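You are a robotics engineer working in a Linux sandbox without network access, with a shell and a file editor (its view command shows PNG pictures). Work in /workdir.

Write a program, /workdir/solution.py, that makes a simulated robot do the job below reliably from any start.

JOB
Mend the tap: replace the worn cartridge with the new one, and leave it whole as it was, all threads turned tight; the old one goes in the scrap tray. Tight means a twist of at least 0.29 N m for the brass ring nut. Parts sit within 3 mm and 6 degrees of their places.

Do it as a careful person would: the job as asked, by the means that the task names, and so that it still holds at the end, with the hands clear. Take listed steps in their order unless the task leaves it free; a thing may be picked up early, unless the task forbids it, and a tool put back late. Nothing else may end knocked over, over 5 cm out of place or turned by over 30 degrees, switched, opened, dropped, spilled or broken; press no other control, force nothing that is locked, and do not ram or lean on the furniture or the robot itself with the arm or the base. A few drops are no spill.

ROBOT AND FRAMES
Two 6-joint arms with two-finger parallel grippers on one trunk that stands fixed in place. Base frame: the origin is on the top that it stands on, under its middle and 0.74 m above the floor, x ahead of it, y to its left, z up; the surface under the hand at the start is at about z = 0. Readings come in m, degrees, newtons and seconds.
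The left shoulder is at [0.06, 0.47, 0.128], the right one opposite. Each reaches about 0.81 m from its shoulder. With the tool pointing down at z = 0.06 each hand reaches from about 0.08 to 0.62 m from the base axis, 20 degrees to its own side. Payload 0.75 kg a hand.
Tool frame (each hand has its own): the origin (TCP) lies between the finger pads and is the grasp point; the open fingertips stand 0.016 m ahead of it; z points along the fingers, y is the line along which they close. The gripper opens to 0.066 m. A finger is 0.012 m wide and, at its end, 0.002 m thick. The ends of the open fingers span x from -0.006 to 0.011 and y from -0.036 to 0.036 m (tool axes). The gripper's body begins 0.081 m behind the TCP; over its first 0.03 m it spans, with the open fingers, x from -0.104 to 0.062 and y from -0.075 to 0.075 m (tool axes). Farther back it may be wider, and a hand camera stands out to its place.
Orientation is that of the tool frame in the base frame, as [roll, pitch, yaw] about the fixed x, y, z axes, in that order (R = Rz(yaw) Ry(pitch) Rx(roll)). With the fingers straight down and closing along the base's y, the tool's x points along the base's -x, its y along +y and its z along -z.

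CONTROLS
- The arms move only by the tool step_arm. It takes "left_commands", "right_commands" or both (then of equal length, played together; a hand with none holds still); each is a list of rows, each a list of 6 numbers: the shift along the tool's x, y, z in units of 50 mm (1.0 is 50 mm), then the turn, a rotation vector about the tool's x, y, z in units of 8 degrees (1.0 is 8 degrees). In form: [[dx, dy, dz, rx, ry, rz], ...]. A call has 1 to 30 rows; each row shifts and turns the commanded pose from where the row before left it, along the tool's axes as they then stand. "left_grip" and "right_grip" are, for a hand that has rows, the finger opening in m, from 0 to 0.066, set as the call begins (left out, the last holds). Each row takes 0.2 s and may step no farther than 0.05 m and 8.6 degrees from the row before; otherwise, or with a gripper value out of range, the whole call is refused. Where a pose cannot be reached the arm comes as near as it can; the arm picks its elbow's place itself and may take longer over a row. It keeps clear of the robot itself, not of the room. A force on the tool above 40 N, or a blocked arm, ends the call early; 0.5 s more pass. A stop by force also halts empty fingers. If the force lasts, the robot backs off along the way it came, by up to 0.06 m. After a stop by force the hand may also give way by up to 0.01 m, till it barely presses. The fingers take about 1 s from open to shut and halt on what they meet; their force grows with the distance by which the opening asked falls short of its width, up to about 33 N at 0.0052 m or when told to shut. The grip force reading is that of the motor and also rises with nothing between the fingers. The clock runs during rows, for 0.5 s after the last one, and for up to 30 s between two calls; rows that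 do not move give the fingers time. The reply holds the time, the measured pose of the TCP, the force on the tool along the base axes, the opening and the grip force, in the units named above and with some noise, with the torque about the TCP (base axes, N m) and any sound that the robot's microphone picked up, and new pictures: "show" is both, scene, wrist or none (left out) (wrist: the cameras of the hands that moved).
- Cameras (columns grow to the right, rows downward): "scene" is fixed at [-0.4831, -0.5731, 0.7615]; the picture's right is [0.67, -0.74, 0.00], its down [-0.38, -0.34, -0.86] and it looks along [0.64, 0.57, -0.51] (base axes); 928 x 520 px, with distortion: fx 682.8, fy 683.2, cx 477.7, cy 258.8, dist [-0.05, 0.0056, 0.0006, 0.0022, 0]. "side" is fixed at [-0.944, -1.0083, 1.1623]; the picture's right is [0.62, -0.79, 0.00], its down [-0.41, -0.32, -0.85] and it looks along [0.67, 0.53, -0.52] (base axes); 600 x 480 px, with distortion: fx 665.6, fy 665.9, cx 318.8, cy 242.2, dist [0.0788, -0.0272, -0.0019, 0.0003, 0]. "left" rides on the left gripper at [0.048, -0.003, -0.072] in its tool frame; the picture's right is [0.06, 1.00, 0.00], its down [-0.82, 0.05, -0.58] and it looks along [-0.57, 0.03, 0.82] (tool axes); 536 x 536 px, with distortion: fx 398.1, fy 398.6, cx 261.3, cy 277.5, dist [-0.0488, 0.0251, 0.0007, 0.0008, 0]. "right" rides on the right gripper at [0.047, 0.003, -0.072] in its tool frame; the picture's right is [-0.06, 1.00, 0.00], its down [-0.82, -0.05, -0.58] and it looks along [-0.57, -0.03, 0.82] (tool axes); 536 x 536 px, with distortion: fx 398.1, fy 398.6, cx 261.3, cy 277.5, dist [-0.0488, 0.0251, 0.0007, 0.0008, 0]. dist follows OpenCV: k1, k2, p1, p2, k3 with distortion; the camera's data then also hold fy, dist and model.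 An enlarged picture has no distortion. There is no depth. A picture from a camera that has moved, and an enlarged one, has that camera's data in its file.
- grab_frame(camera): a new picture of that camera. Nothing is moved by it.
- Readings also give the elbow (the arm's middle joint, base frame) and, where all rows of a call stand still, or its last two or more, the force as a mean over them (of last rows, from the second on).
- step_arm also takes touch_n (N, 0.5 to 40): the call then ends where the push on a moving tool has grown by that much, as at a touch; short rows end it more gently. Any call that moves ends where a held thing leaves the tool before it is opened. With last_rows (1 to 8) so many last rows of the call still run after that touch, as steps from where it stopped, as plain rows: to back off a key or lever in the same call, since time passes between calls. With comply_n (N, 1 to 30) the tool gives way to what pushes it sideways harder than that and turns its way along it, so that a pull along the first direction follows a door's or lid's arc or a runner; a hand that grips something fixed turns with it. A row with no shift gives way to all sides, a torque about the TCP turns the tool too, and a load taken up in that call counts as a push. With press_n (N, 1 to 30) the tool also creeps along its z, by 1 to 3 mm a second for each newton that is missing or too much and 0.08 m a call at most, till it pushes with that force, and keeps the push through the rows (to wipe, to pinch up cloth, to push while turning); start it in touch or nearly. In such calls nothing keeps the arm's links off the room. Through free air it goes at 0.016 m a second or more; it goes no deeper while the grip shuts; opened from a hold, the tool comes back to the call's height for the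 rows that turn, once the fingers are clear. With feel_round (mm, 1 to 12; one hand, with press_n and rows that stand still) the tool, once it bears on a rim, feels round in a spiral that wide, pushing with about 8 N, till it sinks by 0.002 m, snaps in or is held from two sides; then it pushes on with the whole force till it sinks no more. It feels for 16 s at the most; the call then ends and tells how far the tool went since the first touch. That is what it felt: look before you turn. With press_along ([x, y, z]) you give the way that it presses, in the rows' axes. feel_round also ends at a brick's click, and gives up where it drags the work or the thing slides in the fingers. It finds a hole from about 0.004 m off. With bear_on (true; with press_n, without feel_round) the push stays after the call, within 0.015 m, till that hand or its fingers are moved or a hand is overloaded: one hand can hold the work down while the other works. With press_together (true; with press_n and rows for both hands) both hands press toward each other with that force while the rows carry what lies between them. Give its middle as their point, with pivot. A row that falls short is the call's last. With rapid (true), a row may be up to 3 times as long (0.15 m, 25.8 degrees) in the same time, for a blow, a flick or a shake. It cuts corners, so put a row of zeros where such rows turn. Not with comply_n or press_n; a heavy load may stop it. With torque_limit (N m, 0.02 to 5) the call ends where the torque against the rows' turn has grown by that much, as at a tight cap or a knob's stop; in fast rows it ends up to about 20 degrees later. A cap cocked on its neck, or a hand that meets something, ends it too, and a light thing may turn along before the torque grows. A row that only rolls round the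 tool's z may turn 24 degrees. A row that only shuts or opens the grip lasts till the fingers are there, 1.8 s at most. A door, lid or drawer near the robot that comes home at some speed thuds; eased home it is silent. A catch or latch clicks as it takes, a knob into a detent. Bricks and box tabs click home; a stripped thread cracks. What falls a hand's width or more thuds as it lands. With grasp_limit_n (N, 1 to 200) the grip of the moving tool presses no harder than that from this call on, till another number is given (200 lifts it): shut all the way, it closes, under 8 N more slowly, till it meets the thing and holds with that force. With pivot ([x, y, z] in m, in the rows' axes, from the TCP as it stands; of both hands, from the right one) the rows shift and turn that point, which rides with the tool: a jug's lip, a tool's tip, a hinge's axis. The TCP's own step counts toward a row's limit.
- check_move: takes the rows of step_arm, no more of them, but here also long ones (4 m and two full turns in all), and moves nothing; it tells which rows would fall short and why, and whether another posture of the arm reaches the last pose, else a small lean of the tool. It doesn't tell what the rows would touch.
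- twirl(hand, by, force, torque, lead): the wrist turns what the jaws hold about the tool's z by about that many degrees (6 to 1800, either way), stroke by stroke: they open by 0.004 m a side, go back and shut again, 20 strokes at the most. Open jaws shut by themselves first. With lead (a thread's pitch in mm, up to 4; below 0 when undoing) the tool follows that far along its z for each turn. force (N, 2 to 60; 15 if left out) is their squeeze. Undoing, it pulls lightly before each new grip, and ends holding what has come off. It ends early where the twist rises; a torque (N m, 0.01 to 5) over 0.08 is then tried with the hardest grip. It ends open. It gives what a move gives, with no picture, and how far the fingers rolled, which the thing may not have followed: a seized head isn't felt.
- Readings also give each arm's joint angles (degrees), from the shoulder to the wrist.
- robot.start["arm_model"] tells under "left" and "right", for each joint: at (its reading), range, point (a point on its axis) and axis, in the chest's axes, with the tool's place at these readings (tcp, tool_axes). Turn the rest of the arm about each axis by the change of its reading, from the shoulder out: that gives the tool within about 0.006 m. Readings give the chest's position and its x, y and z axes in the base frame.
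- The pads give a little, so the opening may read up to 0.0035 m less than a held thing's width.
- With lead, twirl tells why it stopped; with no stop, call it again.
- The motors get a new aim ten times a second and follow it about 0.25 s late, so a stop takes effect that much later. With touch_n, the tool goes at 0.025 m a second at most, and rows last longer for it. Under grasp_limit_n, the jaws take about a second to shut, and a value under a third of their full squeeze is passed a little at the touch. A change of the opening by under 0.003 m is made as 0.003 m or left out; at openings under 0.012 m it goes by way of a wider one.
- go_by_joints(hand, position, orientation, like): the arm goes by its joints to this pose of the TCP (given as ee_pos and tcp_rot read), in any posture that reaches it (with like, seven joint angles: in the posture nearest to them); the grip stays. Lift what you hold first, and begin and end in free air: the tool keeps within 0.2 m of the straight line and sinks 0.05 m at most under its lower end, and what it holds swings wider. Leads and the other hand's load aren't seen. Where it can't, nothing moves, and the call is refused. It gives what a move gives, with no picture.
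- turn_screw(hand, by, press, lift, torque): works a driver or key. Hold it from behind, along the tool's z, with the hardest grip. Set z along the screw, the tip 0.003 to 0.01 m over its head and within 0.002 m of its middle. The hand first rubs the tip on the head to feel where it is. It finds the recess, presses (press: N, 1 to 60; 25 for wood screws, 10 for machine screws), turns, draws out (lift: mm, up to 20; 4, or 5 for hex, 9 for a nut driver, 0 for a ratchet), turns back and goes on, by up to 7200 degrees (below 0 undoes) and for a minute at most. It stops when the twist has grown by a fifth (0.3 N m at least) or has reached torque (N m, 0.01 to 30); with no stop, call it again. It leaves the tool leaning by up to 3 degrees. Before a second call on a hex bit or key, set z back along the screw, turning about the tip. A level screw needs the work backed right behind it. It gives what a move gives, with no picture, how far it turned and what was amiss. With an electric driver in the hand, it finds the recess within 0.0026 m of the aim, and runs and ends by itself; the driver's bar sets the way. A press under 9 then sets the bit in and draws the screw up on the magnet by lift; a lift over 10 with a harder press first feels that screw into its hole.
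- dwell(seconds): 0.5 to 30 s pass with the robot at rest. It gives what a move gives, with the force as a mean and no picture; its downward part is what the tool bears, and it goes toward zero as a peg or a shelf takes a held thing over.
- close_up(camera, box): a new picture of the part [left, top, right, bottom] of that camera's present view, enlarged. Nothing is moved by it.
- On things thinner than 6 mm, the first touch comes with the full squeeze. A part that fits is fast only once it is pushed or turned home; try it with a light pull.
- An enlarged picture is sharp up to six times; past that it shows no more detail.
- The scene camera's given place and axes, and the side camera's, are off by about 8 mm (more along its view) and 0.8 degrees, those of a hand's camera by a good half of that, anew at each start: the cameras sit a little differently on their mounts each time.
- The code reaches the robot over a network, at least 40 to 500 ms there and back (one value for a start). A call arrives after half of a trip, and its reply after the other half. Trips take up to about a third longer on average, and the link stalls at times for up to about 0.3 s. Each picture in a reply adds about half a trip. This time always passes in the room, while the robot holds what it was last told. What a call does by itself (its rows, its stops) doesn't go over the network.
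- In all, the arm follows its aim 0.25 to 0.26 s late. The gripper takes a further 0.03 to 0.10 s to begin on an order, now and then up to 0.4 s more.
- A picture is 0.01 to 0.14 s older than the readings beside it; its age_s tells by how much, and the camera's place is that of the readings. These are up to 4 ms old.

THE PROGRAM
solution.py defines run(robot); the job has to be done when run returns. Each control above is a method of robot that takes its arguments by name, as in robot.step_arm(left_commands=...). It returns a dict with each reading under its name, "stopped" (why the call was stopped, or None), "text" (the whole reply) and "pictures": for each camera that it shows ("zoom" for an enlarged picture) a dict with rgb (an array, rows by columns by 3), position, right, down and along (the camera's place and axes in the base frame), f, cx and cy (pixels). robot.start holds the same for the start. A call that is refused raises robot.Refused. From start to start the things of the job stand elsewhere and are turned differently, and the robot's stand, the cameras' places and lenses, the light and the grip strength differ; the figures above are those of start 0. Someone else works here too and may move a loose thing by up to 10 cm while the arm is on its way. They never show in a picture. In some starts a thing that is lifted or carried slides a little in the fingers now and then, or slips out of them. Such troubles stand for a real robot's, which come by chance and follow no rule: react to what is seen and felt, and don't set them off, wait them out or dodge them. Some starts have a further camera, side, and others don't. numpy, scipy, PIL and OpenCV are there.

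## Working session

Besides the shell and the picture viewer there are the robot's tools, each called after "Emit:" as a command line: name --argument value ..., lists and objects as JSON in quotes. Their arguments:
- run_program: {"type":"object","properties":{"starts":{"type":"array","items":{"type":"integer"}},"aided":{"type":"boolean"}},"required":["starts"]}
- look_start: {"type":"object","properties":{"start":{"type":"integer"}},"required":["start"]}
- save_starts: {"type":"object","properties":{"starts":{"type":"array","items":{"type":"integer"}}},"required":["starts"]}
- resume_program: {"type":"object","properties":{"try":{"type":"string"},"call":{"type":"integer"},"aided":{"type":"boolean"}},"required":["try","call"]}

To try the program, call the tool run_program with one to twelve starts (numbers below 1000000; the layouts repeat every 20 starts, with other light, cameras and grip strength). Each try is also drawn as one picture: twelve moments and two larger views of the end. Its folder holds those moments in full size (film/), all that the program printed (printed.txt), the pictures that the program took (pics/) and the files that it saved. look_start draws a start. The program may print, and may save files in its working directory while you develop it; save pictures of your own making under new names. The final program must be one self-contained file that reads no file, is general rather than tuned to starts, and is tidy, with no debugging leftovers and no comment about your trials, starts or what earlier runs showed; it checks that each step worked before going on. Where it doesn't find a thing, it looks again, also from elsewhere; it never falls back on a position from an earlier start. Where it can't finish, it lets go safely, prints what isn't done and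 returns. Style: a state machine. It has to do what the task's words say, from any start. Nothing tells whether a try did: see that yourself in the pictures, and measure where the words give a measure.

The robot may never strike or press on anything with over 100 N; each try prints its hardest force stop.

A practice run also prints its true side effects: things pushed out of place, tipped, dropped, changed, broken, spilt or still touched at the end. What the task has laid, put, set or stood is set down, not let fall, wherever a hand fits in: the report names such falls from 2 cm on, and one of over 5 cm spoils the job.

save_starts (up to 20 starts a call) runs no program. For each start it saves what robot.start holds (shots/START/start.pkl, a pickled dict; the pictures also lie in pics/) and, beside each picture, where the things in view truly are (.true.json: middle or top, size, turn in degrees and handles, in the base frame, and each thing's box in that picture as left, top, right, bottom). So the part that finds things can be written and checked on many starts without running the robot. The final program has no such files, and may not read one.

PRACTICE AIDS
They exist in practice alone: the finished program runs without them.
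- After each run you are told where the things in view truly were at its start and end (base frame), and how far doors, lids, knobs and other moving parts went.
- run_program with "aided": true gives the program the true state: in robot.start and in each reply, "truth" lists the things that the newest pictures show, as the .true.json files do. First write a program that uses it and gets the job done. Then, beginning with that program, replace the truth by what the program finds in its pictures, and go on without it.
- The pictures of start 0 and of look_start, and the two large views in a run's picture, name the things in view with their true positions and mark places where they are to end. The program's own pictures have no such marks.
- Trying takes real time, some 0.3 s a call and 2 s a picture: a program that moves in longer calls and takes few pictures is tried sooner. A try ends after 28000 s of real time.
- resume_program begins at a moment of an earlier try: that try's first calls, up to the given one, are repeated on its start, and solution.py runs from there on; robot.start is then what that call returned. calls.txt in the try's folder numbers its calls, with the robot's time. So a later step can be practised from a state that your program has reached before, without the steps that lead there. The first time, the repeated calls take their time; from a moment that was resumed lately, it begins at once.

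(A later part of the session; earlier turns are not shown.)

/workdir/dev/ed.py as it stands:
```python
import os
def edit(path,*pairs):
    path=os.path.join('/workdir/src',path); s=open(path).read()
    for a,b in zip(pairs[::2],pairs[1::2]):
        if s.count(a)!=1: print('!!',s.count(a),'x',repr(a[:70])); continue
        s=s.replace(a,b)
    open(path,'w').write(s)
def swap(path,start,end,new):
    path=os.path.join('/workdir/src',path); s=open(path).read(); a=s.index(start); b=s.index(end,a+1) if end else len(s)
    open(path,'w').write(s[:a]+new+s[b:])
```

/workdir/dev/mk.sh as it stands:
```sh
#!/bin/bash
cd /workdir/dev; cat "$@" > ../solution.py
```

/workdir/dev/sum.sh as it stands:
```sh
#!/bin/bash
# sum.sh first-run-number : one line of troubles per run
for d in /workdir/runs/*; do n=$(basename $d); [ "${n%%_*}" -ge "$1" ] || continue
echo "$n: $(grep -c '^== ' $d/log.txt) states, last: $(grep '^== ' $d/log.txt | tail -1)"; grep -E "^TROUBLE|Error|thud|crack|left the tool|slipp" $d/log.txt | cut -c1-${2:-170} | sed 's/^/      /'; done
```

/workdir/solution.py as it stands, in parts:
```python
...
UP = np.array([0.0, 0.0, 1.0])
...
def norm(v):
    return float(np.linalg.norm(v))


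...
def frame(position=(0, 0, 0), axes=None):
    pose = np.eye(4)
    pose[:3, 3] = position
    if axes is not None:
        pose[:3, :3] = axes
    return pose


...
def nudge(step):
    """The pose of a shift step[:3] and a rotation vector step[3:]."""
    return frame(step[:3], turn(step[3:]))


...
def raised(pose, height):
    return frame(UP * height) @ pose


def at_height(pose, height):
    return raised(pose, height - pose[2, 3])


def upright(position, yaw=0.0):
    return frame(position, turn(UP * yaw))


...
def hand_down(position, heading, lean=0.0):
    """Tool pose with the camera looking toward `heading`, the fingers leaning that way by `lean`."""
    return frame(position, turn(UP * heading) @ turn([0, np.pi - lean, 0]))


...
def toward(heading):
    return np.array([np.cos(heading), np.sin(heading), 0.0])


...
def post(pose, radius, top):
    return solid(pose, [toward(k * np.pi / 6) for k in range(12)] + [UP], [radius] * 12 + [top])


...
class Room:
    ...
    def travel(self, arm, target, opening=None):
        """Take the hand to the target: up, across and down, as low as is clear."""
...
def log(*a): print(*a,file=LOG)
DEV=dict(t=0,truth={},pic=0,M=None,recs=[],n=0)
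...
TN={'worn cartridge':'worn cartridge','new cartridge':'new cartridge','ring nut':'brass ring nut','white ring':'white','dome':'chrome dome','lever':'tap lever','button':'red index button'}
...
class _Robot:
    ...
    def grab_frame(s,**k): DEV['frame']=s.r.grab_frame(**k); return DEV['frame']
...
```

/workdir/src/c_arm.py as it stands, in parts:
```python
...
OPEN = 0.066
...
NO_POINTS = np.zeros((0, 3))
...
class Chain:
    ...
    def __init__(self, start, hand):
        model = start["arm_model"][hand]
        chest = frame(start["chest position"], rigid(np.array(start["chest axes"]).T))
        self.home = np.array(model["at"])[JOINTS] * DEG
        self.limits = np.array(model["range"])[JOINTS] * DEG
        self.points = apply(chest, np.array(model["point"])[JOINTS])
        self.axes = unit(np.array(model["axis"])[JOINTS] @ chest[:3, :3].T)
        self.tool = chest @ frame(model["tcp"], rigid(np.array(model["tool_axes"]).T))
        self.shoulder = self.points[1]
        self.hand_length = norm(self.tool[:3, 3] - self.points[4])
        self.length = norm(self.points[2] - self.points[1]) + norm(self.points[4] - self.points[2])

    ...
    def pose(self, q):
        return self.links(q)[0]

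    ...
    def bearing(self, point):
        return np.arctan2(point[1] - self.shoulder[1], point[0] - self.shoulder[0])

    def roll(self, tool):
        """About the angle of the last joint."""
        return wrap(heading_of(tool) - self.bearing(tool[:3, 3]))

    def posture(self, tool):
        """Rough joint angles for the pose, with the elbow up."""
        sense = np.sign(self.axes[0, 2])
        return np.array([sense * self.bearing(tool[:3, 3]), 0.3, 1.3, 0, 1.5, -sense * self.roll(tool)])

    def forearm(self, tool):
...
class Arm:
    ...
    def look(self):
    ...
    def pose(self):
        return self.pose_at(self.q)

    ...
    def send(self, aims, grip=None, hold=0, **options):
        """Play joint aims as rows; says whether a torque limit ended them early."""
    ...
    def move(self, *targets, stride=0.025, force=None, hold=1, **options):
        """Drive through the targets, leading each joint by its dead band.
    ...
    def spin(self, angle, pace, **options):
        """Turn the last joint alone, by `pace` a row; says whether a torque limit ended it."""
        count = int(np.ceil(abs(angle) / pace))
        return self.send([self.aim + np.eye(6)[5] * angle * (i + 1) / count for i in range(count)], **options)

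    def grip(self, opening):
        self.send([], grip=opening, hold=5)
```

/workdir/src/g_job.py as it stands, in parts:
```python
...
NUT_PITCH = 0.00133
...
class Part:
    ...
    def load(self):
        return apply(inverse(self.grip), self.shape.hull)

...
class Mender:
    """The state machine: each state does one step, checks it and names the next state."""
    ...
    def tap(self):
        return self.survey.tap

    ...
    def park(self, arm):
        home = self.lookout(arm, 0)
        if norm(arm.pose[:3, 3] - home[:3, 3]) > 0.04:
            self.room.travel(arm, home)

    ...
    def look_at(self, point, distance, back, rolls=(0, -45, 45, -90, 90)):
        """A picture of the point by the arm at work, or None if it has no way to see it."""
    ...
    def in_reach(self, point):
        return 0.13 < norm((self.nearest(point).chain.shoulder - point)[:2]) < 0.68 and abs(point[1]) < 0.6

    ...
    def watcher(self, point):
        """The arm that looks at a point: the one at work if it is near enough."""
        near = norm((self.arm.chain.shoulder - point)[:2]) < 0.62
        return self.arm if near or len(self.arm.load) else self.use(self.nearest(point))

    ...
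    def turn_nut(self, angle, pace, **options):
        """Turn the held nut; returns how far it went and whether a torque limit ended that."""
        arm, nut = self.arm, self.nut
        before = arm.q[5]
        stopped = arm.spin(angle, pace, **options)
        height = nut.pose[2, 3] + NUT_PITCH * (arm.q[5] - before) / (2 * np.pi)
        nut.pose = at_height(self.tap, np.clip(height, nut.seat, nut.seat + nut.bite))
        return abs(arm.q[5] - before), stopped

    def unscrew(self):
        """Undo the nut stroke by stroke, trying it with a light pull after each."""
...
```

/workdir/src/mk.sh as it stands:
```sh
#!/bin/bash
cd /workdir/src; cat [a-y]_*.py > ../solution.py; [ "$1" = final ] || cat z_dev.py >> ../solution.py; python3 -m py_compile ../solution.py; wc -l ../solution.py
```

Emit:
run_program --starts '[5,8,9,10,11,12,13,14]' --aided true

```text
start 5: the program ran to its end; ended at 1177 s after 784 calls; force stops 0; side effects: none; picture: runs/023_start5/film.png
truly, at the start (base frame, m): new cartridge middle [0.134, 0.126, 0.038], turned -129.0 degrees; chrome dome middle [0.27, 0.15, 0.12], turned -90.0 degrees; tap lever middle [0.233, 0.15, 0.157], turned -90.0 degrees; red index button middle [0.27, 0.15, 0.168], turned -90.0 degrees; scrap tray top [0.342, -0.087, 0.004], turned -85.0 degrees; tap leaflet middle [0.467, 0.474, 0.133], turned -96.0 degrees
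truly, at the end (base frame, m): new cartridge middle [0.27, 0.151, 0.12], turned -53.0 degrees; chrome dome middle [0.27, 0.15, 0.12], turned -90.0 degrees; tap lever middle [0.233, 0.15, 0.157], turned -90.0 degrees; red index button middle [0.27, 0.15, 0.168], turned -91.0 degrees; worn cartridge middle [0.341, -0.086, 0.042], turned -31.0 degrees; scrap tray top [0.342, -0.087, 0.004], turned -85.0 degrees; tap leaflet middle [0.467, 0.474, 0.133], turned -96.0 degrees
The tap is mended and the worn cartridge is in the scrap tray.

start 8: the program ran to its end; ended at 413 s after 210 calls; force stops 1, the hardest at 40 N; side effects: hk ring nut is still touched; picture: runs/023_start8/film.png
truly, at the start (base frame, m): new cartridge middle [0.263, 0.129, 0.038], turned 179.0 degrees; chrome dome middle [0.22, 0.0, 0.12], turned -90.0 degrees; tap lever middle [0.183, 0.0, 0.157], turned -90.0 degrees; red index button middle [0.22, 0.0, 0.168], turned -90.0 degrees; scrap tray top [0.344, -0.109, 0.004], turned -138.0 degrees; scrap tray middle [0.344, -0.109, 0.015], turned -138.0 degrees; tap leaflet middle [0.512, 0.257, 0.133], turned -73.0 degrees
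truly, at the end (base frame, m): new cartridge middle [0.263, 0.129, 0.038], turned 179.0 degrees; white limit ring middle [0.245, -0.179, 0.005], turned 60.0 degrees; brass ring nut middle [0.22, 0.0, 0.113], turned -105.0 degrees; chrome dome middle [0.085, -0.132, 0.02], turned 150.0 degrees; tap lever middle [0.122, -0.2, 0.017], turned -60.0 degrees; red index button middle [0.185, -0.121, 0.008], turned 105.0 degrees; worn cartridge middle [0.22, 0.0, 0.119], turned -90.0 degrees; scrap tray top [0.344, -0.109, 0.004], turned -138.0 degrees; scrap tray middle [0.344, -0.109, 0.015], turned -138.0 degrees; tap leaflet middle [0.512, 0.257, 0.133], turned -73.0 degrees
unscrew: the right arm was stopped: stopped in row 4 (right hand): the force on the tool passed its limit at 40 N (the readings are from after the stop); the commanded pose is now the measured one
Not done.

start 9: the program ran to its end; ended at 1293 s after 796 calls; force stops 0; side effects: none; picture: runs/023_start9/film.png
truly, at the start (base frame, m): new cartridge middle [0.291, 0.032, 0.038], turned -125.0 degrees; chrome dome middle [0.27, 0.15, 0.12], turned -90.0 degrees; tap lever middle [0.233, 0.15, 0.157], turned -90.0 degrees; red index button middle [0.27, 0.15, 0.168], turned -90.0 degrees; scrap tray top [0.124, -0.134, 0.004], turned -78.0 degrees; tap leaflet middle [0.453, 0.411, 0.133], turned -89.0 degrees
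truly, at the end (base frame, m): new cartridge middle [0.269, 0.15, 0.12], turned -111.0 degrees; chrome dome middle [0.27, 0.15, 0.12], turned 0.0 degrees; tap lever middle [0.233, 0.149, 0.157], turned -89.0 degrees; red index button middle [0.27, 0.15, 0.168], turned -91.0 degrees; worn cartridge middle [0.124, -0.14, 0.042], turned -75.0 degrees; scrap tray top [0.124, -0.133, 0.004], turned -78.0 degrees; tap leaflet middle [0.453, 0.411, 0.133], turned -89.0 degrees
The tap is mended and the worn cartridge is in the scrap tray.

start 10: the program ran to its end; ended at 314 s after 197 calls; force stops 0; side effects: none; picture: runs/023_start10/film.png
truly, at the start (base frame, m): new cartridge middle [0.101, -0.023, 0.038], turned 1.0 degrees; chrome dome middle [0.07, 0.15, 0.12], turned -90.0 degrees; tap lever middle [0.033, 0.15, 0.157], turned -90.0 degrees; red index button middle [0.07, 0.15, 0.168], turned -90.0 degrees; scrap tray top [0.119, -0.186, 0.004], turned -54.0 degrees; tap leaflet middle [0.29, 0.335, 0.133], turned -101.0 degrees
truly, at the end (base frame, m): new cartridge middle [0.101, -0.023, 0.038], turned 1.0 degrees; white limit ring middle [-0.154, 0.331, 0.005], turned 104.0 degrees; chrome dome middle [-0.093, 0.27, 0.02], turned -165.0 degrees; tap lever middle [-0.02, 0.301, 0.017], turned -150.0 degrees; red index button middle [0.079, 0.27, 0.008], turned 44.0 degrees; scrap tray top [0.119, -0.186, 0.004], turned -54.0 degrees; tap leaflet middle [0.29, 0.335, 0.133], turned -101.0 degrees
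lay_down: the white ring does not stand where it was set
Not done.

start 11: the program ran to its end; ended at 587 s after 354 calls; force stops 0; side effects: hk cartridge is still touched; picture: runs/023_start11/film.png
truly, at the start (base frame, m): new cartridge middle [0.224, -0.025, 0.038], turned -37.0 degrees; chrome dome middle [0.27, 0.15, 0.12], turned -90.0 degrees; tap lever middle [0.233, 0.15, 0.157], turned -90.0 degrees; red index button middle [0.27, 0.15, 0.168], turned -90.0 degrees; scrap tray top [0.183, -0.152, 0.004], turned -78.0 degrees; tap leaflet middle [0.482, 0.494, 0.133], turned -78.0 degrees
truly, at the end (base frame, m): new cartridge middle [0.222, -0.021, 0.038], turned -42.0 degrees; white limit ring middle [0.23, 0.361, 0.005], turned -80.0 degrees; brass ring nut middle [0.061, 0.212, 0.01], turned 69.0 degrees; chrome dome middle [0.139, 0.272, 0.02], turned 148.0 degrees; tap lever middle [0.304, 0.291, 0.017], turned 90.0 degrees; red index button middle [0.209, 0.261, 0.008], turned 60.0 degrees; worn cartridge middle [0.18, -0.153, 0.042], turned -76.0 degrees; scrap tray top [0.183, -0.152, 0.004], turned -78.0 degrees; scrap tray middle [0.183, -0.152, 0.015], turned -78.0 degrees
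pick_up: the left arm was stopped: stopped in row 4 (left hand): the held thing left the tool; the commanded pose is now the measured one
Not done.

start 12: the program ran to its end; ended at 1248 s after 774 calls; force stops 0; side effects: none; picture: runs/023_start12/film.png
truly, at the start (base frame, m): new cartridge middle [0.398, 0.043, 0.038], turned -171.0 degrees; chrome dome middle [0.27, 0.15, 0.12], turned -90.0 degrees; tap lever middle [0.233, 0.15, 0.157], turned -90.0 degrees; red index button middle [0.27, 0.15, 0.168], turned -90.0 degrees; tap leaflet middle [0.534, 0.315, 0.133], turned -85.0 degrees
truly, at the end (base frame, m): new cartridge middle [0.27, 0.15, 0.12], turned 175.0 degrees; chrome dome middle [0.27, 0.15, 0.12], turned -92.0 degrees; tap lever middle [0.233, 0.151, 0.157], turned -91.0 degrees; red index button middle [0.27, 0.15, 0.168], turned -90.0 degrees; tap leaflet middle [0.534, 0.315, 0.133], turned -85.0 degrees
The tap is mended and the worn cartridge is in the scrap tray.

start 13: the program ran to its end; ended at 1545 s after 803 calls; force stops 0; side effects: none; picture: runs/023_start13/film.png
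truly, at the start (base frame, m): new cartridge middle [0.3, -0.07, 0.038], turned -101.0 degrees; chrome dome middle [0.27, 0.05, 0.12], turned -90.0 degrees; tap lever middle [0.233, 0.05, 0.157], turned -90.0 degrees; red index button middle [0.27, 0.05, 0.168], turned -90.0 degrees; scrap tray top [0.16, -0.138, 0.004], turned -111.0 degrees; scrap tray middle [0.16, -0.138, 0.015], turned -111.0 degrees; tap leaflet middle [0.542, 0.185, 0.133], turned -94.0 degrees
truly, at the end (base frame, m): new cartridge middle [0.27, 0.05, 0.12], turned -41.0 degrees; chrome dome middle [0.27, 0.05, 0.12], turned 44.0 degrees; tap lever middle [0.233, 0.051, 0.157], turned -91.0 degrees; red index button middle [0.27, 0.05, 0.168], turned -90.0 degrees; worn cartridge middle [0.155, -0.148, 0.042], turned -136.0 degrees; scrap tray top [0.16, -0.138, 0.004], turned -111.0 degrees; tap leaflet middle [0.542, 0.185, 0.133], turned -94.0 degrees
The tap is mended and the worn cartridge is in the scrap tray.

start 14: the program ran to its end; ended at 1392 s after 818 calls; force stops 0; side effects: none; picture: runs/023_start14/film.png
truly, at the start (base frame, m): new cartridge middle [0.201, -0.043, 0.038], turned -43.0 degrees; chrome dome middle [0.22, 0.1, 0.12], turned -90.0 degrees; tap lever middle [0.183, 0.1, 0.157], turned -90.0 degrees; red index button middle [0.22, 0.1, 0.168], turned -90.0 degrees; scrap tray top [0.061, -0.153, 0.004], turned -60.0 degrees; tap leaflet middle [0.429, 0.383, 0.133], turned -89.0 degrees; scrap tray middle [0.061, -0.153, 0.015], turned -60.0 degrees
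truly, at the end (base frame, m): new cartridge middle [0.22, 0.1, 0.12], turned -28.0 degrees; chrome dome middle [0.22, 0.1, 0.12], turned 179.0 degrees; tap lever middle [0.183, 0.1, 0.157], turned -90.0 degrees; red index button middle [0.22, 0.1, 0.168], turned -91.0 degrees; worn cartridge middle [0.06, -0.158, 0.042], turned -60.0 degrees; scrap tray top [0.061, -0.153, 0.004], turned -60.0 degrees; tap leaflet middle [0.429, 0.383, 0.133], turned -89.0 degrees
The tap is mended and the worn cartridge is in the scrap tray.
```

```bash
cd /workdir/runs; ../dev/sum.sh 22
```

```text
023_start10: 14 states, last: == give_up white ring t308 cpu21
      TROUBLE lay_down the white ring does not stand where it was set t308
023_start11: 21 states, last: == give_up new cartridge t581 cpu24
          ! t581 stopped in row 4 (left hand): the held thing left the tool; the commanded pose is now the measured one ['stopped in row 4 (left hand): the held thing left the 
      TROUBLE pick_up the left arm was stopped: stopped in row 4 (left hand): the held thing left the tool; the commanded pose is now the measured one t581
023_start12: 35 states, last: == inspect button t1243 cpu31
023_start13: 37 states, last: == inspect button t1539 cpu32
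023_start14: 36 states, last: == inspect button t1387 cpu30
023_start5: 36 states, last: == inspect button t1172 cpu29
023_start8: 15 states, last: == give_up ring nut t407 cpu23
      TROUBLE unscrew the right arm was stopped: stopped in row 4 (right hand): the force on the tool passed its limit at 40 N (the readings are from after the stop); the comma
023_start9: 36 states, last: == inspect button t1288 cpu31
```

```bash
cd /workdir/runs; tail -14 023_start8/log.txt | cut -c1-180; echo; tail -18 023_start10/log.txt | grep -v "  step" | cut -c1-180; echo;  tail -12 023_start11/log.txt | cut -c1-180; echo; grep -A12 "== pick_up new" 023_start5/log.txt | cut -c1-170; python3 - <<'E'
import pickle
for r in ('023_start10','023_start11'): print(len(pickle.load(open(f'/workdir/runs/{r}/rec.pkl','rb'))))
E
```

```text
    grip 63 -> 62.7 0.1
    fit#43 0.77 d[-0.9  0.1  1.4 -0.2  0.1 -0.1] at [  24.6 -178.8    1.2] tilt[ 0.  -0.2] hd-136 [([0.245, -0.179, 0.005], 0.0, 60.0, 0)]
== unscrew ring nut t380 cpu22
    travel right [  0.8   1.6 190.1] tilt[0.6 0.3] hd-39 t391
    settle [  0.    0.4 143.3] tilt[-0.   0.1] hd-40 miss [0.  0.4 1.3]
    settle [  0.5  -0.2 121.7] tilt[-0.   0.1] hd-40 miss [ 0.5 -0.2 -0.3]
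    grip 0 -> 47.8 33.3
    spin 15.0 False T 0.64 [ -0.7   1.7 121.6] tilt[0.1 0.5] hd-51
    spin 205.0 False T 1.02 [  3.1  15.3 123.9] tilt[1.1 4. ] hd-99
    ! t407 stopped in row 4 (right hand): the force on the tool passed its limit at 40 N (the readings are from after the stop); the commanded pose is now the measured one ['stoppe
    FORGET [ -0.3  -0.3   1.1  -1.2   4.3 167.7] [ 70.9  29.9  66.5   0.6  80.1 161.9]
TROUBLE unscrew the right arm was stopped: stopped in row 4 (right hand): the force on the tool passed its limit at 40 N (the readings are from after the stop); the commanded pose 
== recover ring nut t407 cpu23
== give_up ring nut t407 cpu23

    fit#39 0.34 d[-0.3 -0.3 -0.7  0.   4.4 -0.2] at [ -0.4  -1.8 164.1] tilt[-0.  -0.9] hd-91 [([0.07, 0.151, 0.175], 0.17, -90.0, 0)]
== lay_down white ring t287 cpu20
    travel left [-218.2  183.6   36.6] tilt[0.5 1.2] hd105 t295
    fit#40 0.70 d[ 0.2 -0.  -0.3  0.   0.8  0.3] at [-218.2  184.5   19.3] tilt[-0.5 -0.6] hd105 [([-0.15, 0.331, 0.024], 0.019, 105.0, 1)]
    fit#40 0.34 d[ 0.1 -0.2 -0.5 -0.   1.4 -0.1] at [-219.2  189.4   12.8] tilt[  1.9 -10.2] hd105 [([-0.15, 0.331, 0.024], 0.019, 105.0, 1)]
    settle [-220.6  182.1   31.1] tilt[-0.   0.5] hd104 miss [ 0.9 -0.7 -0.2]
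    push to -2.7 (3,) left 19.2 [-221.5  183.9   16.5] tilt[-0.   0.6] hd104 F 17.7 held [-221.6  184.6   -0.8] tilt[ 0. -0.] hd105
    grip 63 -> 62.8 0.2
    fit#41 0.38 d[-0.1 -0.1 -1.6 -0.   0.   0.3] at [-223.   185.8   -2.2] tilt[-0.  0.] hd105 [([-0.154, 0.331, 0.005], 0.0, 104.0, 0)]
TROUBLE lay_down the white ring does not stand where it was set t308
== recover white ring t308 cpu21
== give_up white ring t308 cpu21

    travel left [ -44.6 -171.9  127.7] tilt[1.3 0.1] hd-76 t569
    fit#55 0.78 d[ 0.  -0.5 -0.5 -0.5 -0.1  0.2] at [ -46.7 -175.7   -0.5] tilt[-0.1  0.5] hd-0 [([0.224, -0.025, 0.038], 0.0, -37.0, 0)]
    settle [ -46.1 -176.   104.5] tilt[ 0.1 -0.1] hd-75 miss [ 0.6 -0.3  0. ]
    fit#56 0.81 d[-0.2 -0.  -0.3 -0.5 -0.   0.2] at [ -46.9 -176.2   -0.9] tilt[-0.   0.5] hd-0 [([0.224, -0.025, 0.038], 0.0, -37.0, 0)]
    settle [ -46.  -176.5   74.7] tilt[0.1 0. ] hd-75 miss [ 0.8 -0.3 -0.5]
    settle [ -47.  -176.5   55. ] tilt[-0.1 -0.1] hd-75 miss [-0.1 -0.3 -0.1]
    grip 0 -> 22.4 31.7
    ! t581 stopped in row 4 (left hand): the held thing left the tool; the commanded pose is now the measured one ['stopped in row 4 (left hand): the held thing left the tool; the 
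    FORGET [-0.   1.1  2.8  0.1 -4.2  0.2] [73.1 36.3 63.8 -0.8 77.2 -3.2]
TROUBLE pick_up the left arm was stopped: stopped in row 4 (left hand): the held thing left the tool; the commanded pose is now the measured one t581
== recover new cartridge t581 cpu24
== give_up new cartridge t581 cpu24

== pick_up new cartridge t552 cpu23
    travel right [  28.8 -612.2  331. ] tilt[0.2 0.6] hd1 t558
    travel left [-134.1  -20.1  122.6] tilt[0.5 0.3] hd-135 t564
    fit#55 0.71 d[ 0.1  0.2  0.3 -0.5  0.5  0.2] at [-137.6  -25.7    0.3] tilt[0.5 0.6] hd1 [([0.134, 0.126, 0.038], 0.0, -129.0, 0)]
    settle [-137.8  -25.2  106.3] tilt[-0.1  0.5] hd-135 miss [-0.2  0.5  1. ]
    fit#56 0.69 d[ 0.2  0.1  0.6 -0.6  0.5 -0. ] at [-137.5  -26.1    0.9] tilt[0.5 0.6] hd0 [([0.134, 0.126, 0.038], 0.0, -129.0, 0)]
    settle [-137.1  -26.6   76.3] tilt[ 0.1 -0.3] hd-135 miss [ 0.4 -0.5 -0.6]
    settle [-137.4  -26.3   57. ] tilt[-0.  0.] hd-135 miss [ 0.1 -0.2  0.1]
    grip 0 -> 22.4 30.0
    fit#57 0.47 d[ 1.6  0.2 -3.4  0.1  0.7 -0. ] at [-139.1  -28.9   28.1] tilt[-0.7 -0.6] hd-135 [([0.133, 0.124, 0.069], 0.031, -128.0, 2)]
    fit#57 0.62 d[-0.7  0.1 -0.5  0.1  0.6 -0. ] at [-139.7  -29.4   31. ] tilt[1.9 2. ] hd-135 [([0.133, 0.124, 0.069], 0.031, -128.0, 2)]
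== put_on new cartridge t577 cpu24
    travel left [ -2.1  -3.1 183.4] tilt[-1.4  2.2] hd-60 t581
41
56
```

```bash
cd /workdir/src && PYTHONPATH=/workdir/dev python3 - <<'E'
from ed import *
edit('c_arm.py','''        sense = np.sign(self.axes[0, 2])
        return np.array([sense * self.bearing(tool[:3, 3]), 0.3, 1.3, 0, 1.5, -sense * self.roll(tool)])
''','''        return np.array([-self.sense * self.bearing(tool[:3, 3]), 0.3, 1.3, 0, 1.5, self.sense * self.roll(tool)])
''','''        self.shoulder = self.points[1]
''','''        self.sense = -np.sign(self.axes[0, 2])      # the two arms are mirror images
        self.shoulder = self.points[1]
''','''        """Turn the last joint alone, by `pace` a row; says whether a torque limit ended it."""
        count = int(np.ceil(abs(angle) / pace))
        return self.send([self.aim + np.eye(6)[5] * angle * (i + 1) / count for i in range(count)], **options)
''','''        """Turn the last joint alone, anticlockwise from above, by `pace` a row; says whether a torque limit ended it."""
        count, whole = int(np.ceil(abs(angle) / pace)), np.eye(6)[5] * self.chain.sense * angle
        return self.send([self.aim + whole * (i + 1) / count for i in range(count)], **options)
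''')
edit('g_job.py','''        before = arm.q[5]
        stopped = arm.spin(angle, pace, **options)
        height = nut.pose[2, 3] + NUT_PITCH * (arm.q[5] - before) / (2 * np.pi)
        nut.pose = at_height(self.tap, np.clip(height, nut.seat, nut.seat + nut.bite))
        return abs(arm.q[5] - before), stopped
''','''        before = arm.q[5]
        stopped = arm.spin(angle, pace, **options)
        turned = arm.chain.sense * (arm.q[5] - before)
        height = nut.pose[2, 3] + NUT_PITCH * turned / (2 * np.pi)
        nut.pose = at_height(self.tap, np.clip(height, nut.seat, nut.seat + nut.bite))
        return abs(turned), stopped
''')
E
./mk.sh; cat > ../dev/x_drop.py <<'E'

# EXPERIMENT: let each part fall over the tap and picture it where it ends
import random
def _truth(M,part):
    T=[]
    for c in ('scene','side'):
        if c in M.robot.start['pictures'] and not T:
            T=[t for t in M.robot.grab_frame(camera=c).get('truth',[]) if TN[part.name] in t['name'] and 'centre' in t]
    return T and T[0]
def _drop(M):
    arm,part=M.arm,M.part; rnd=random.Random(int(M.tap[0,3]*1e7)+len(M.stack))
    a=rnd.uniform(0,6.28); d=rnd.choice([0.012,0.02,0.03])
    arm.move(frame(toward(a)*d)@arm.pose@nudge(np.r_[0,0,0,0,rnd.uniform(-.2,.2),0]),stride=0.01)
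    arm.grip(OPEN); arm.load=NO_POINTS; M.robot.dwell(seconds=5)
    arm.move(raised(arm.pose,0.03)); arm.look(); M.park(arm)
    t=_truth(M,part); near=M.tap[:3,3]*[1,1,0]
    if not t:
        for p in [near+[-.1,.1,0],near+[-.1,-.1,0],near+[.1,.1,0],near+[.1,-.1,0]]:
            M.watcher(p)
            if M.look_at(p,0.28,0.06):
                t=[x for x in DEV['frame'].get('truth',[]) if TN[part.name] in x['name'] and 'centre' in x]; t=t and t[0]
                if t: break
    log('DROP',part.name,'%.0f'%(d*1e3),t and ((np.array(t['centre'])-near)*1e3,t['tilt'],t['foot_top_z']))
    if t:
        p=np.array(t['centre']); part.pose=upright(p*[1,1,0]); part.grip=None
        M.room.solids[part.name]=[post(part.pose,0.05,max(t['foot_top_z'][1],0.03))]
        DEV['state']='dropped'
        if M.in_reach(p) and p[2]>-0.02:
            M.watcher(p)
            for r,dist in ((0,0.2),(75,0.15),(-75,0.15),(150,0.15)): M.look_at(p,dist,0.05,(r,r*0.7))
        if norm((p-near)[:2])<0.03 and p[2]>0.08: return None
    M.scrapped|=part is M.old
    return None if part is M.new else 'plan'
Mender.lay_down=lambda M,f=Mender.lay_down: f(M) if M.part is M.new else _drop(M)
def _putdrop(M):
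    M.room.travel(M.arm,hand_down(M.tap[:3,3]+UP*0.185,M.arm.chain.bearing(M.tap[:3,3]))); return _drop(M)
Mender.put_on=_putdrop
E
cat ../dev/x_drop.py >> ../solution.py; python3 ../dev/show.py -2 023_start10: 39 41
```

```text
1811 ../solution.py
```

Emit:
run_program --starts '[20,21,22,28,30,31,34]' --aided true

```text
start 20: the program ran to its end; ended at 309 s after 164 calls; force stops 0; side effects: none; picture: runs/024_start20/film.png
truly, at the start (base frame, m): new cartridge middle [0.138, 0.089, 0.038], turned 42.0 degrees; chrome dome middle [0.27, 0.15, 0.12], turned -90.0 degrees; tap lever middle [0.233, 0.15, 0.157], turned -90.0 degrees; red index button middle [0.27, 0.15, 0.168], turned -90.0 degrees; scrap tray top [0.293, -0.181, 0.004], turned -101.0 degrees; tap leaflet middle [0.479, 0.342, 0.133], turned -95.0 degrees; scrap tray middle [0.293, -0.181, 0.015], turned -101.0 degrees
truly, at the end (base frame, m): new cartridge middle [0.138, 0.089, 0.038], turned 42.0 degrees; white limit ring middle [0.27, 0.15, 0.127], turned -90.0 degrees; brass ring nut middle [0.27, 0.15, 0.113], turned -90.0 degrees; chrome dome middle [0.271, 0.141, 0.14], turned -94.0 degrees; tap lever middle [0.19, -0.048, 0.013], turned 121.0 degrees; red index button middle [0.291, 0.339, 0.01], turned 50.0 degrees; worn cartridge middle [0.27, 0.15, 0.119], turned -90.0 degrees; scrap tray top [0.293, -0.181, 0.004], turned -101.0 degrees; tap leaflet middle [0.479, 0.342, 0.133], turned -95.0 degrees; scrap tray middle [0.293, -0.181, 0.015], turned -101.0 degrees

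start 21: the program ran to its end; ended at 212 s after 103 calls; force stops 0; side effects: none; picture: runs/024_start21/film.png
truly, at the start (base frame, m): new cartridge middle [0.26, -0.007, 0.038], turned -89.0 degrees; chrome dome middle [0.32, 0.1, 0.12], turned -90.0 degrees; tap lever middle [0.283, 0.1, 0.157], turned -90.0 degrees; red index button middle [0.32, 0.1, 0.168], turned -90.0 degrees; scrap tray top [0.173, -0.117, 0.004], turned -77.0 degrees; scrap tray middle [0.173, -0.117, 0.015], turned -77.0 degrees; tap leaflet middle [0.563, 0.433, 0.133], turned -105.0 degrees
truly, at the end (base frame, m): new cartridge middle [0.26, -0.007, 0.038], turned -89.0 degrees; chrome dome middle [0.32, 0.1, 0.12], turned -90.0 degrees; tap lever middle [0.283, 0.1, 0.157], turned -90.0 degrees; red index button middle [0.306, 0.105, 0.174], turned -94.0 degrees; scrap tray top [0.173, -0.117, 0.004], turned -77.0 degrees; scrap tray middle [0.173, -0.117, 0.015], turned -77.0 degrees

start 22: the program ran to its end; ended at 328 s after 176 calls; force stops 0; side effects: none; picture: runs/024_start22/film.png
truly, at the start (base frame, m): new cartridge middle [0.397, -0.054, 0.038], turned -160.0 degrees; chrome dome middle [0.27, 0.05, 0.12], turned -90.0 degrees; tap lever middle [0.233, 0.05, 0.157], turned -90.0 degrees; red index button middle [0.27, 0.05, 0.168], turned -90.0 degrees; scrap tray top [0.163, -0.151, 0.004], turned -65.0 degrees; scrap tray middle [0.163, -0.151, 0.015], turned -65.0 degrees; tap leaflet middle [0.449, 0.35, 0.133], turned -98.0 degrees
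truly, at the end (base frame, m): new cartridge middle [0.397, -0.054, 0.038], turned -160.0 degrees; white limit ring middle [0.27, 0.049, 0.127], turned -89.0 degrees; brass ring nut middle [0.27, 0.05, 0.113], turned -90.0 degrees; chrome dome middle [0.26, 0.043, 0.136], turned -88.0 degrees; tap lever middle [0.088, 0.079, 0.017], turned -123.0 degrees; red index button middle [0.236, 0.122, 0.011], turned 11.0 degrees; worn cartridge middle [0.27, 0.05, 0.119], turned -90.0 degrees; scrap tray top [0.163, -0.151, 0.004], turned -65.0 degrees; scrap tray middle [0.163, -0.151, 0.015], turned -65.0 degrees; tap leaflet middle [0.449, 0.35, 0.133], turned -98.0 degrees

start 28: the program ran to its end; ended at 348 s after 186 calls; force stops 0; side effects: none; picture: runs/024_start28/film.png
truly, at the start (base frame, m): new cartridge middle [0.263, 0.129, 0.038], turned 179.0 degrees; chrome dome middle [0.22, 0.0, 0.12], turned -90.0 degrees; tap lever middle [0.183, 0.0, 0.157], turned -90.0 degrees; red index button middle [0.22, 0.0, 0.168], turned -90.0 degrees; scrap tray top [0.344, -0.109, 0.004], turned -138.0 degrees; scrap tray middle [0.344, -0.109, 0.015], turned -138.0 degrees; tap leaflet middle [0.512, 0.257, 0.133], turned -73.0 degrees
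truly, at the end (base frame, m): new cartridge middle [0.263, 0.129, 0.038], turned 179.0 degrees; white limit ring middle [0.22, 0.0, 0.127], turned -90.0 degrees; brass ring nut middle [0.22, 0.0, 0.113], turned -90.0 degrees; chrome dome middle [0.222, -0.013, 0.137], turned -129.0 degrees; tap lever middle [0.344, -0.185, 0.042], turned -176.0 degrees; red index button middle [0.216, -0.038, 0.028], turned -146.0 degrees; scrap tray top [0.349, -0.113, 0.004], turned -136.0 degrees; scrap tray middle [0.349, -0.113, 0.015], turned -136.0 degrees

start 30: the program ran to its end; ended at 675 s after 336 calls; force stops 0; side effects: hk ring nut is still touched; hk worn was dropped, not set down; picture: runs/024_start30/film.png
truly, at the start (base frame, m): new cartridge middle [0.101, -0.023, 0.038], turned 1.0 degrees; chrome dome middle [0.07, 0.15, 0.12], turned -90.0 degrees; tap lever middle [0.033, 0.15, 0.157], turned -90.0 degrees; red index button middle [0.07, 0.15, 0.168], turned -90.0 degrees; scrap tray top [0.119, -0.186, 0.004], turned -54.0 degrees; tap leaflet middle [0.29, 0.335, 0.133], turned -101.0 degrees
truly, at the end (base frame, m):

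start 31: the program ran to its end; ended at 559 s after 271 calls; force stops 0; side effects: none; picture: runs/024_start31/film.png
truly, at the start (base frame, m): new cartridge middle [0.224, -0.025, 0.038], turned -37.0 degrees; chrome dome middle [0.27, 0.15, 0.12], turned -90.0 degrees; tap lever middle [0.233, 0.15, 0.157], turned -90.0 degrees; red index button middle [0.27, 0.15, 0.168], turned -90.0 degrees; scrap tray top [0.183, -0.152, 0.004], turned -78.0 degrees; tap leaflet middle [0.482, 0.494, 0.133], turned -78.0 degrees
truly, at the end (base frame, m): new cartridge middle [0.224, -0.025, 0.038], turned -37.0 degrees; white limit ring middle [0.116, 0.145, 0.005], turned 91.0 degrees; brass ring nut middle [0.272, 0.16, 0.141], turned -63.0 degrees; chrome dome middle [-0.053, 0.098, 0.028], turned -80.0 degrees; tap lever middle [0.226, 0.266, 0.019], turned 12.0 degrees; red index button middle [0.579, 0.086, 0.008], turned -154.0 degrees; worn cartridge middle [0.27, 0.15, 0.12], turned -90.0 degrees; scrap tray top [0.183, -0.152, 0.004], turned -78.0 degrees; scrap tray middle [0.183, -0.152, 0.015], turned -78.0 degrees

start 34: the program ran to its end; ended at 551 s after 288 calls; force stops 0; side effects: hk ring nut is still touched; picture: runs/024_start34/film.png
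truly, at the start (base frame, m): new cartridge middle [0.201, -0.043, 0.038], turned -43.0 degrees; chrome dome middle [0.22, 0.1, 0.12], turned -90.0 degrees; tap lever middle [0.183, 0.1, 0.157], turned -90.0 degrees; red index button middle [0.22, 0.1, 0.168], turned -90.0 degrees; scrap tray top [0.061, -0.153, 0.004], turned -60.0 degrees; tap leaflet middle [0.429, 0.383, 0.133], turned -89.0 degrees; scrap tray middle [0.061, -0.153, 0.015], turned -60.0 degrees
truly, at the end (base frame, m): 
take_off: the fingers do not have the worn cartridge
Not done.
```

```bash
cd /workdir/runs; for d in 024*; do echo $d; grep -E "^DROP|^TROUBLE" $d/log.txt | cut -c1-150; done
```

```text
024_start20
DROP button 20 (array([ 18.4, 197.7,  10. ]), 53, [-0.004, 0.024])
DROP lever 20 (array([ -82.6, -189.3,   13. ]), 176, [-0.008, 0.034])
DROP dome 12 (array([ -1.6,  -0.3, 140. ]), 23, [0.109, 0.17])
024_start21
DROP button 12 (array([-10.6,   6.8, 174. ]), 0, [0.166, 0.182])
024_start22
DROP button 20 (array([-31.5,  73.8,  11. ]), 90, [-0.004, 0.027])
DROP lever 30 (array([-179.5,   30.8,   17. ]), 0, [0.0, 0.034])
DROP dome 12 (array([ -7.5,  -5.2, 136. ]), 31, [0.1, 0.173])
024_start28
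DROP button 12 (array([ -7. , -35.3,  28. ]), 0, [0.02, 0.036])
DROP lever 20 (array([ 121. , -182.3,   42. ]), 141, [-0.01, 0.095])
DROP dome 20 (array([ -1. , -10.3, 137. ]), 32, [0.1, 0.174])
024_start30
DROP button 30 (array([262.6, -67.7,   8. ]), 180, [0.0, 0.016])
DROP lever 12 (array([  98.6, -261.7,   13. ]), 176, [-0.008, 0.034])
DROP dome 30 []
DROP white ring 20 []
DROP ring nut 12 []
DROP worn cartridge 20 []
DROP new cartridge 20 []
024_start31
DROP button 20 (array([317.5, -61.6,   8. ]), 180, [0.0, 0.016])
DROP lever 30 (array([-35.5, 118.4,  19. ]), 90, [-0.014, 0.051])
DROP dome 30 (array([-314.5,  -49.6,   28. ]), 90, [-0.011, 0.066])
DROP white ring 30 (array([-145.5,   -2.6,    5. ]), 180, [0.0, 0.009])
DROP ring nut 12 (array([ 10.5,  12.4, 141. ]), 49, [0.109, 0.172])
024_start34
DROP button 20 (array([171.1,  65.2,  10. ]), 53, [-0.004, 0.024])
DROP lever 20 (array([  51.1, -192.8,   13. ]), 176, [-0.008, 0.034])
DROP dome 20 (array([ 281.1, -391.8,   28. ]), 90, [-0.011, 0.066])
DROP white ring 20 []
DROP ring nut 12 []
TROUBLE take_off the fingers do not have the worn cartridge t545
```

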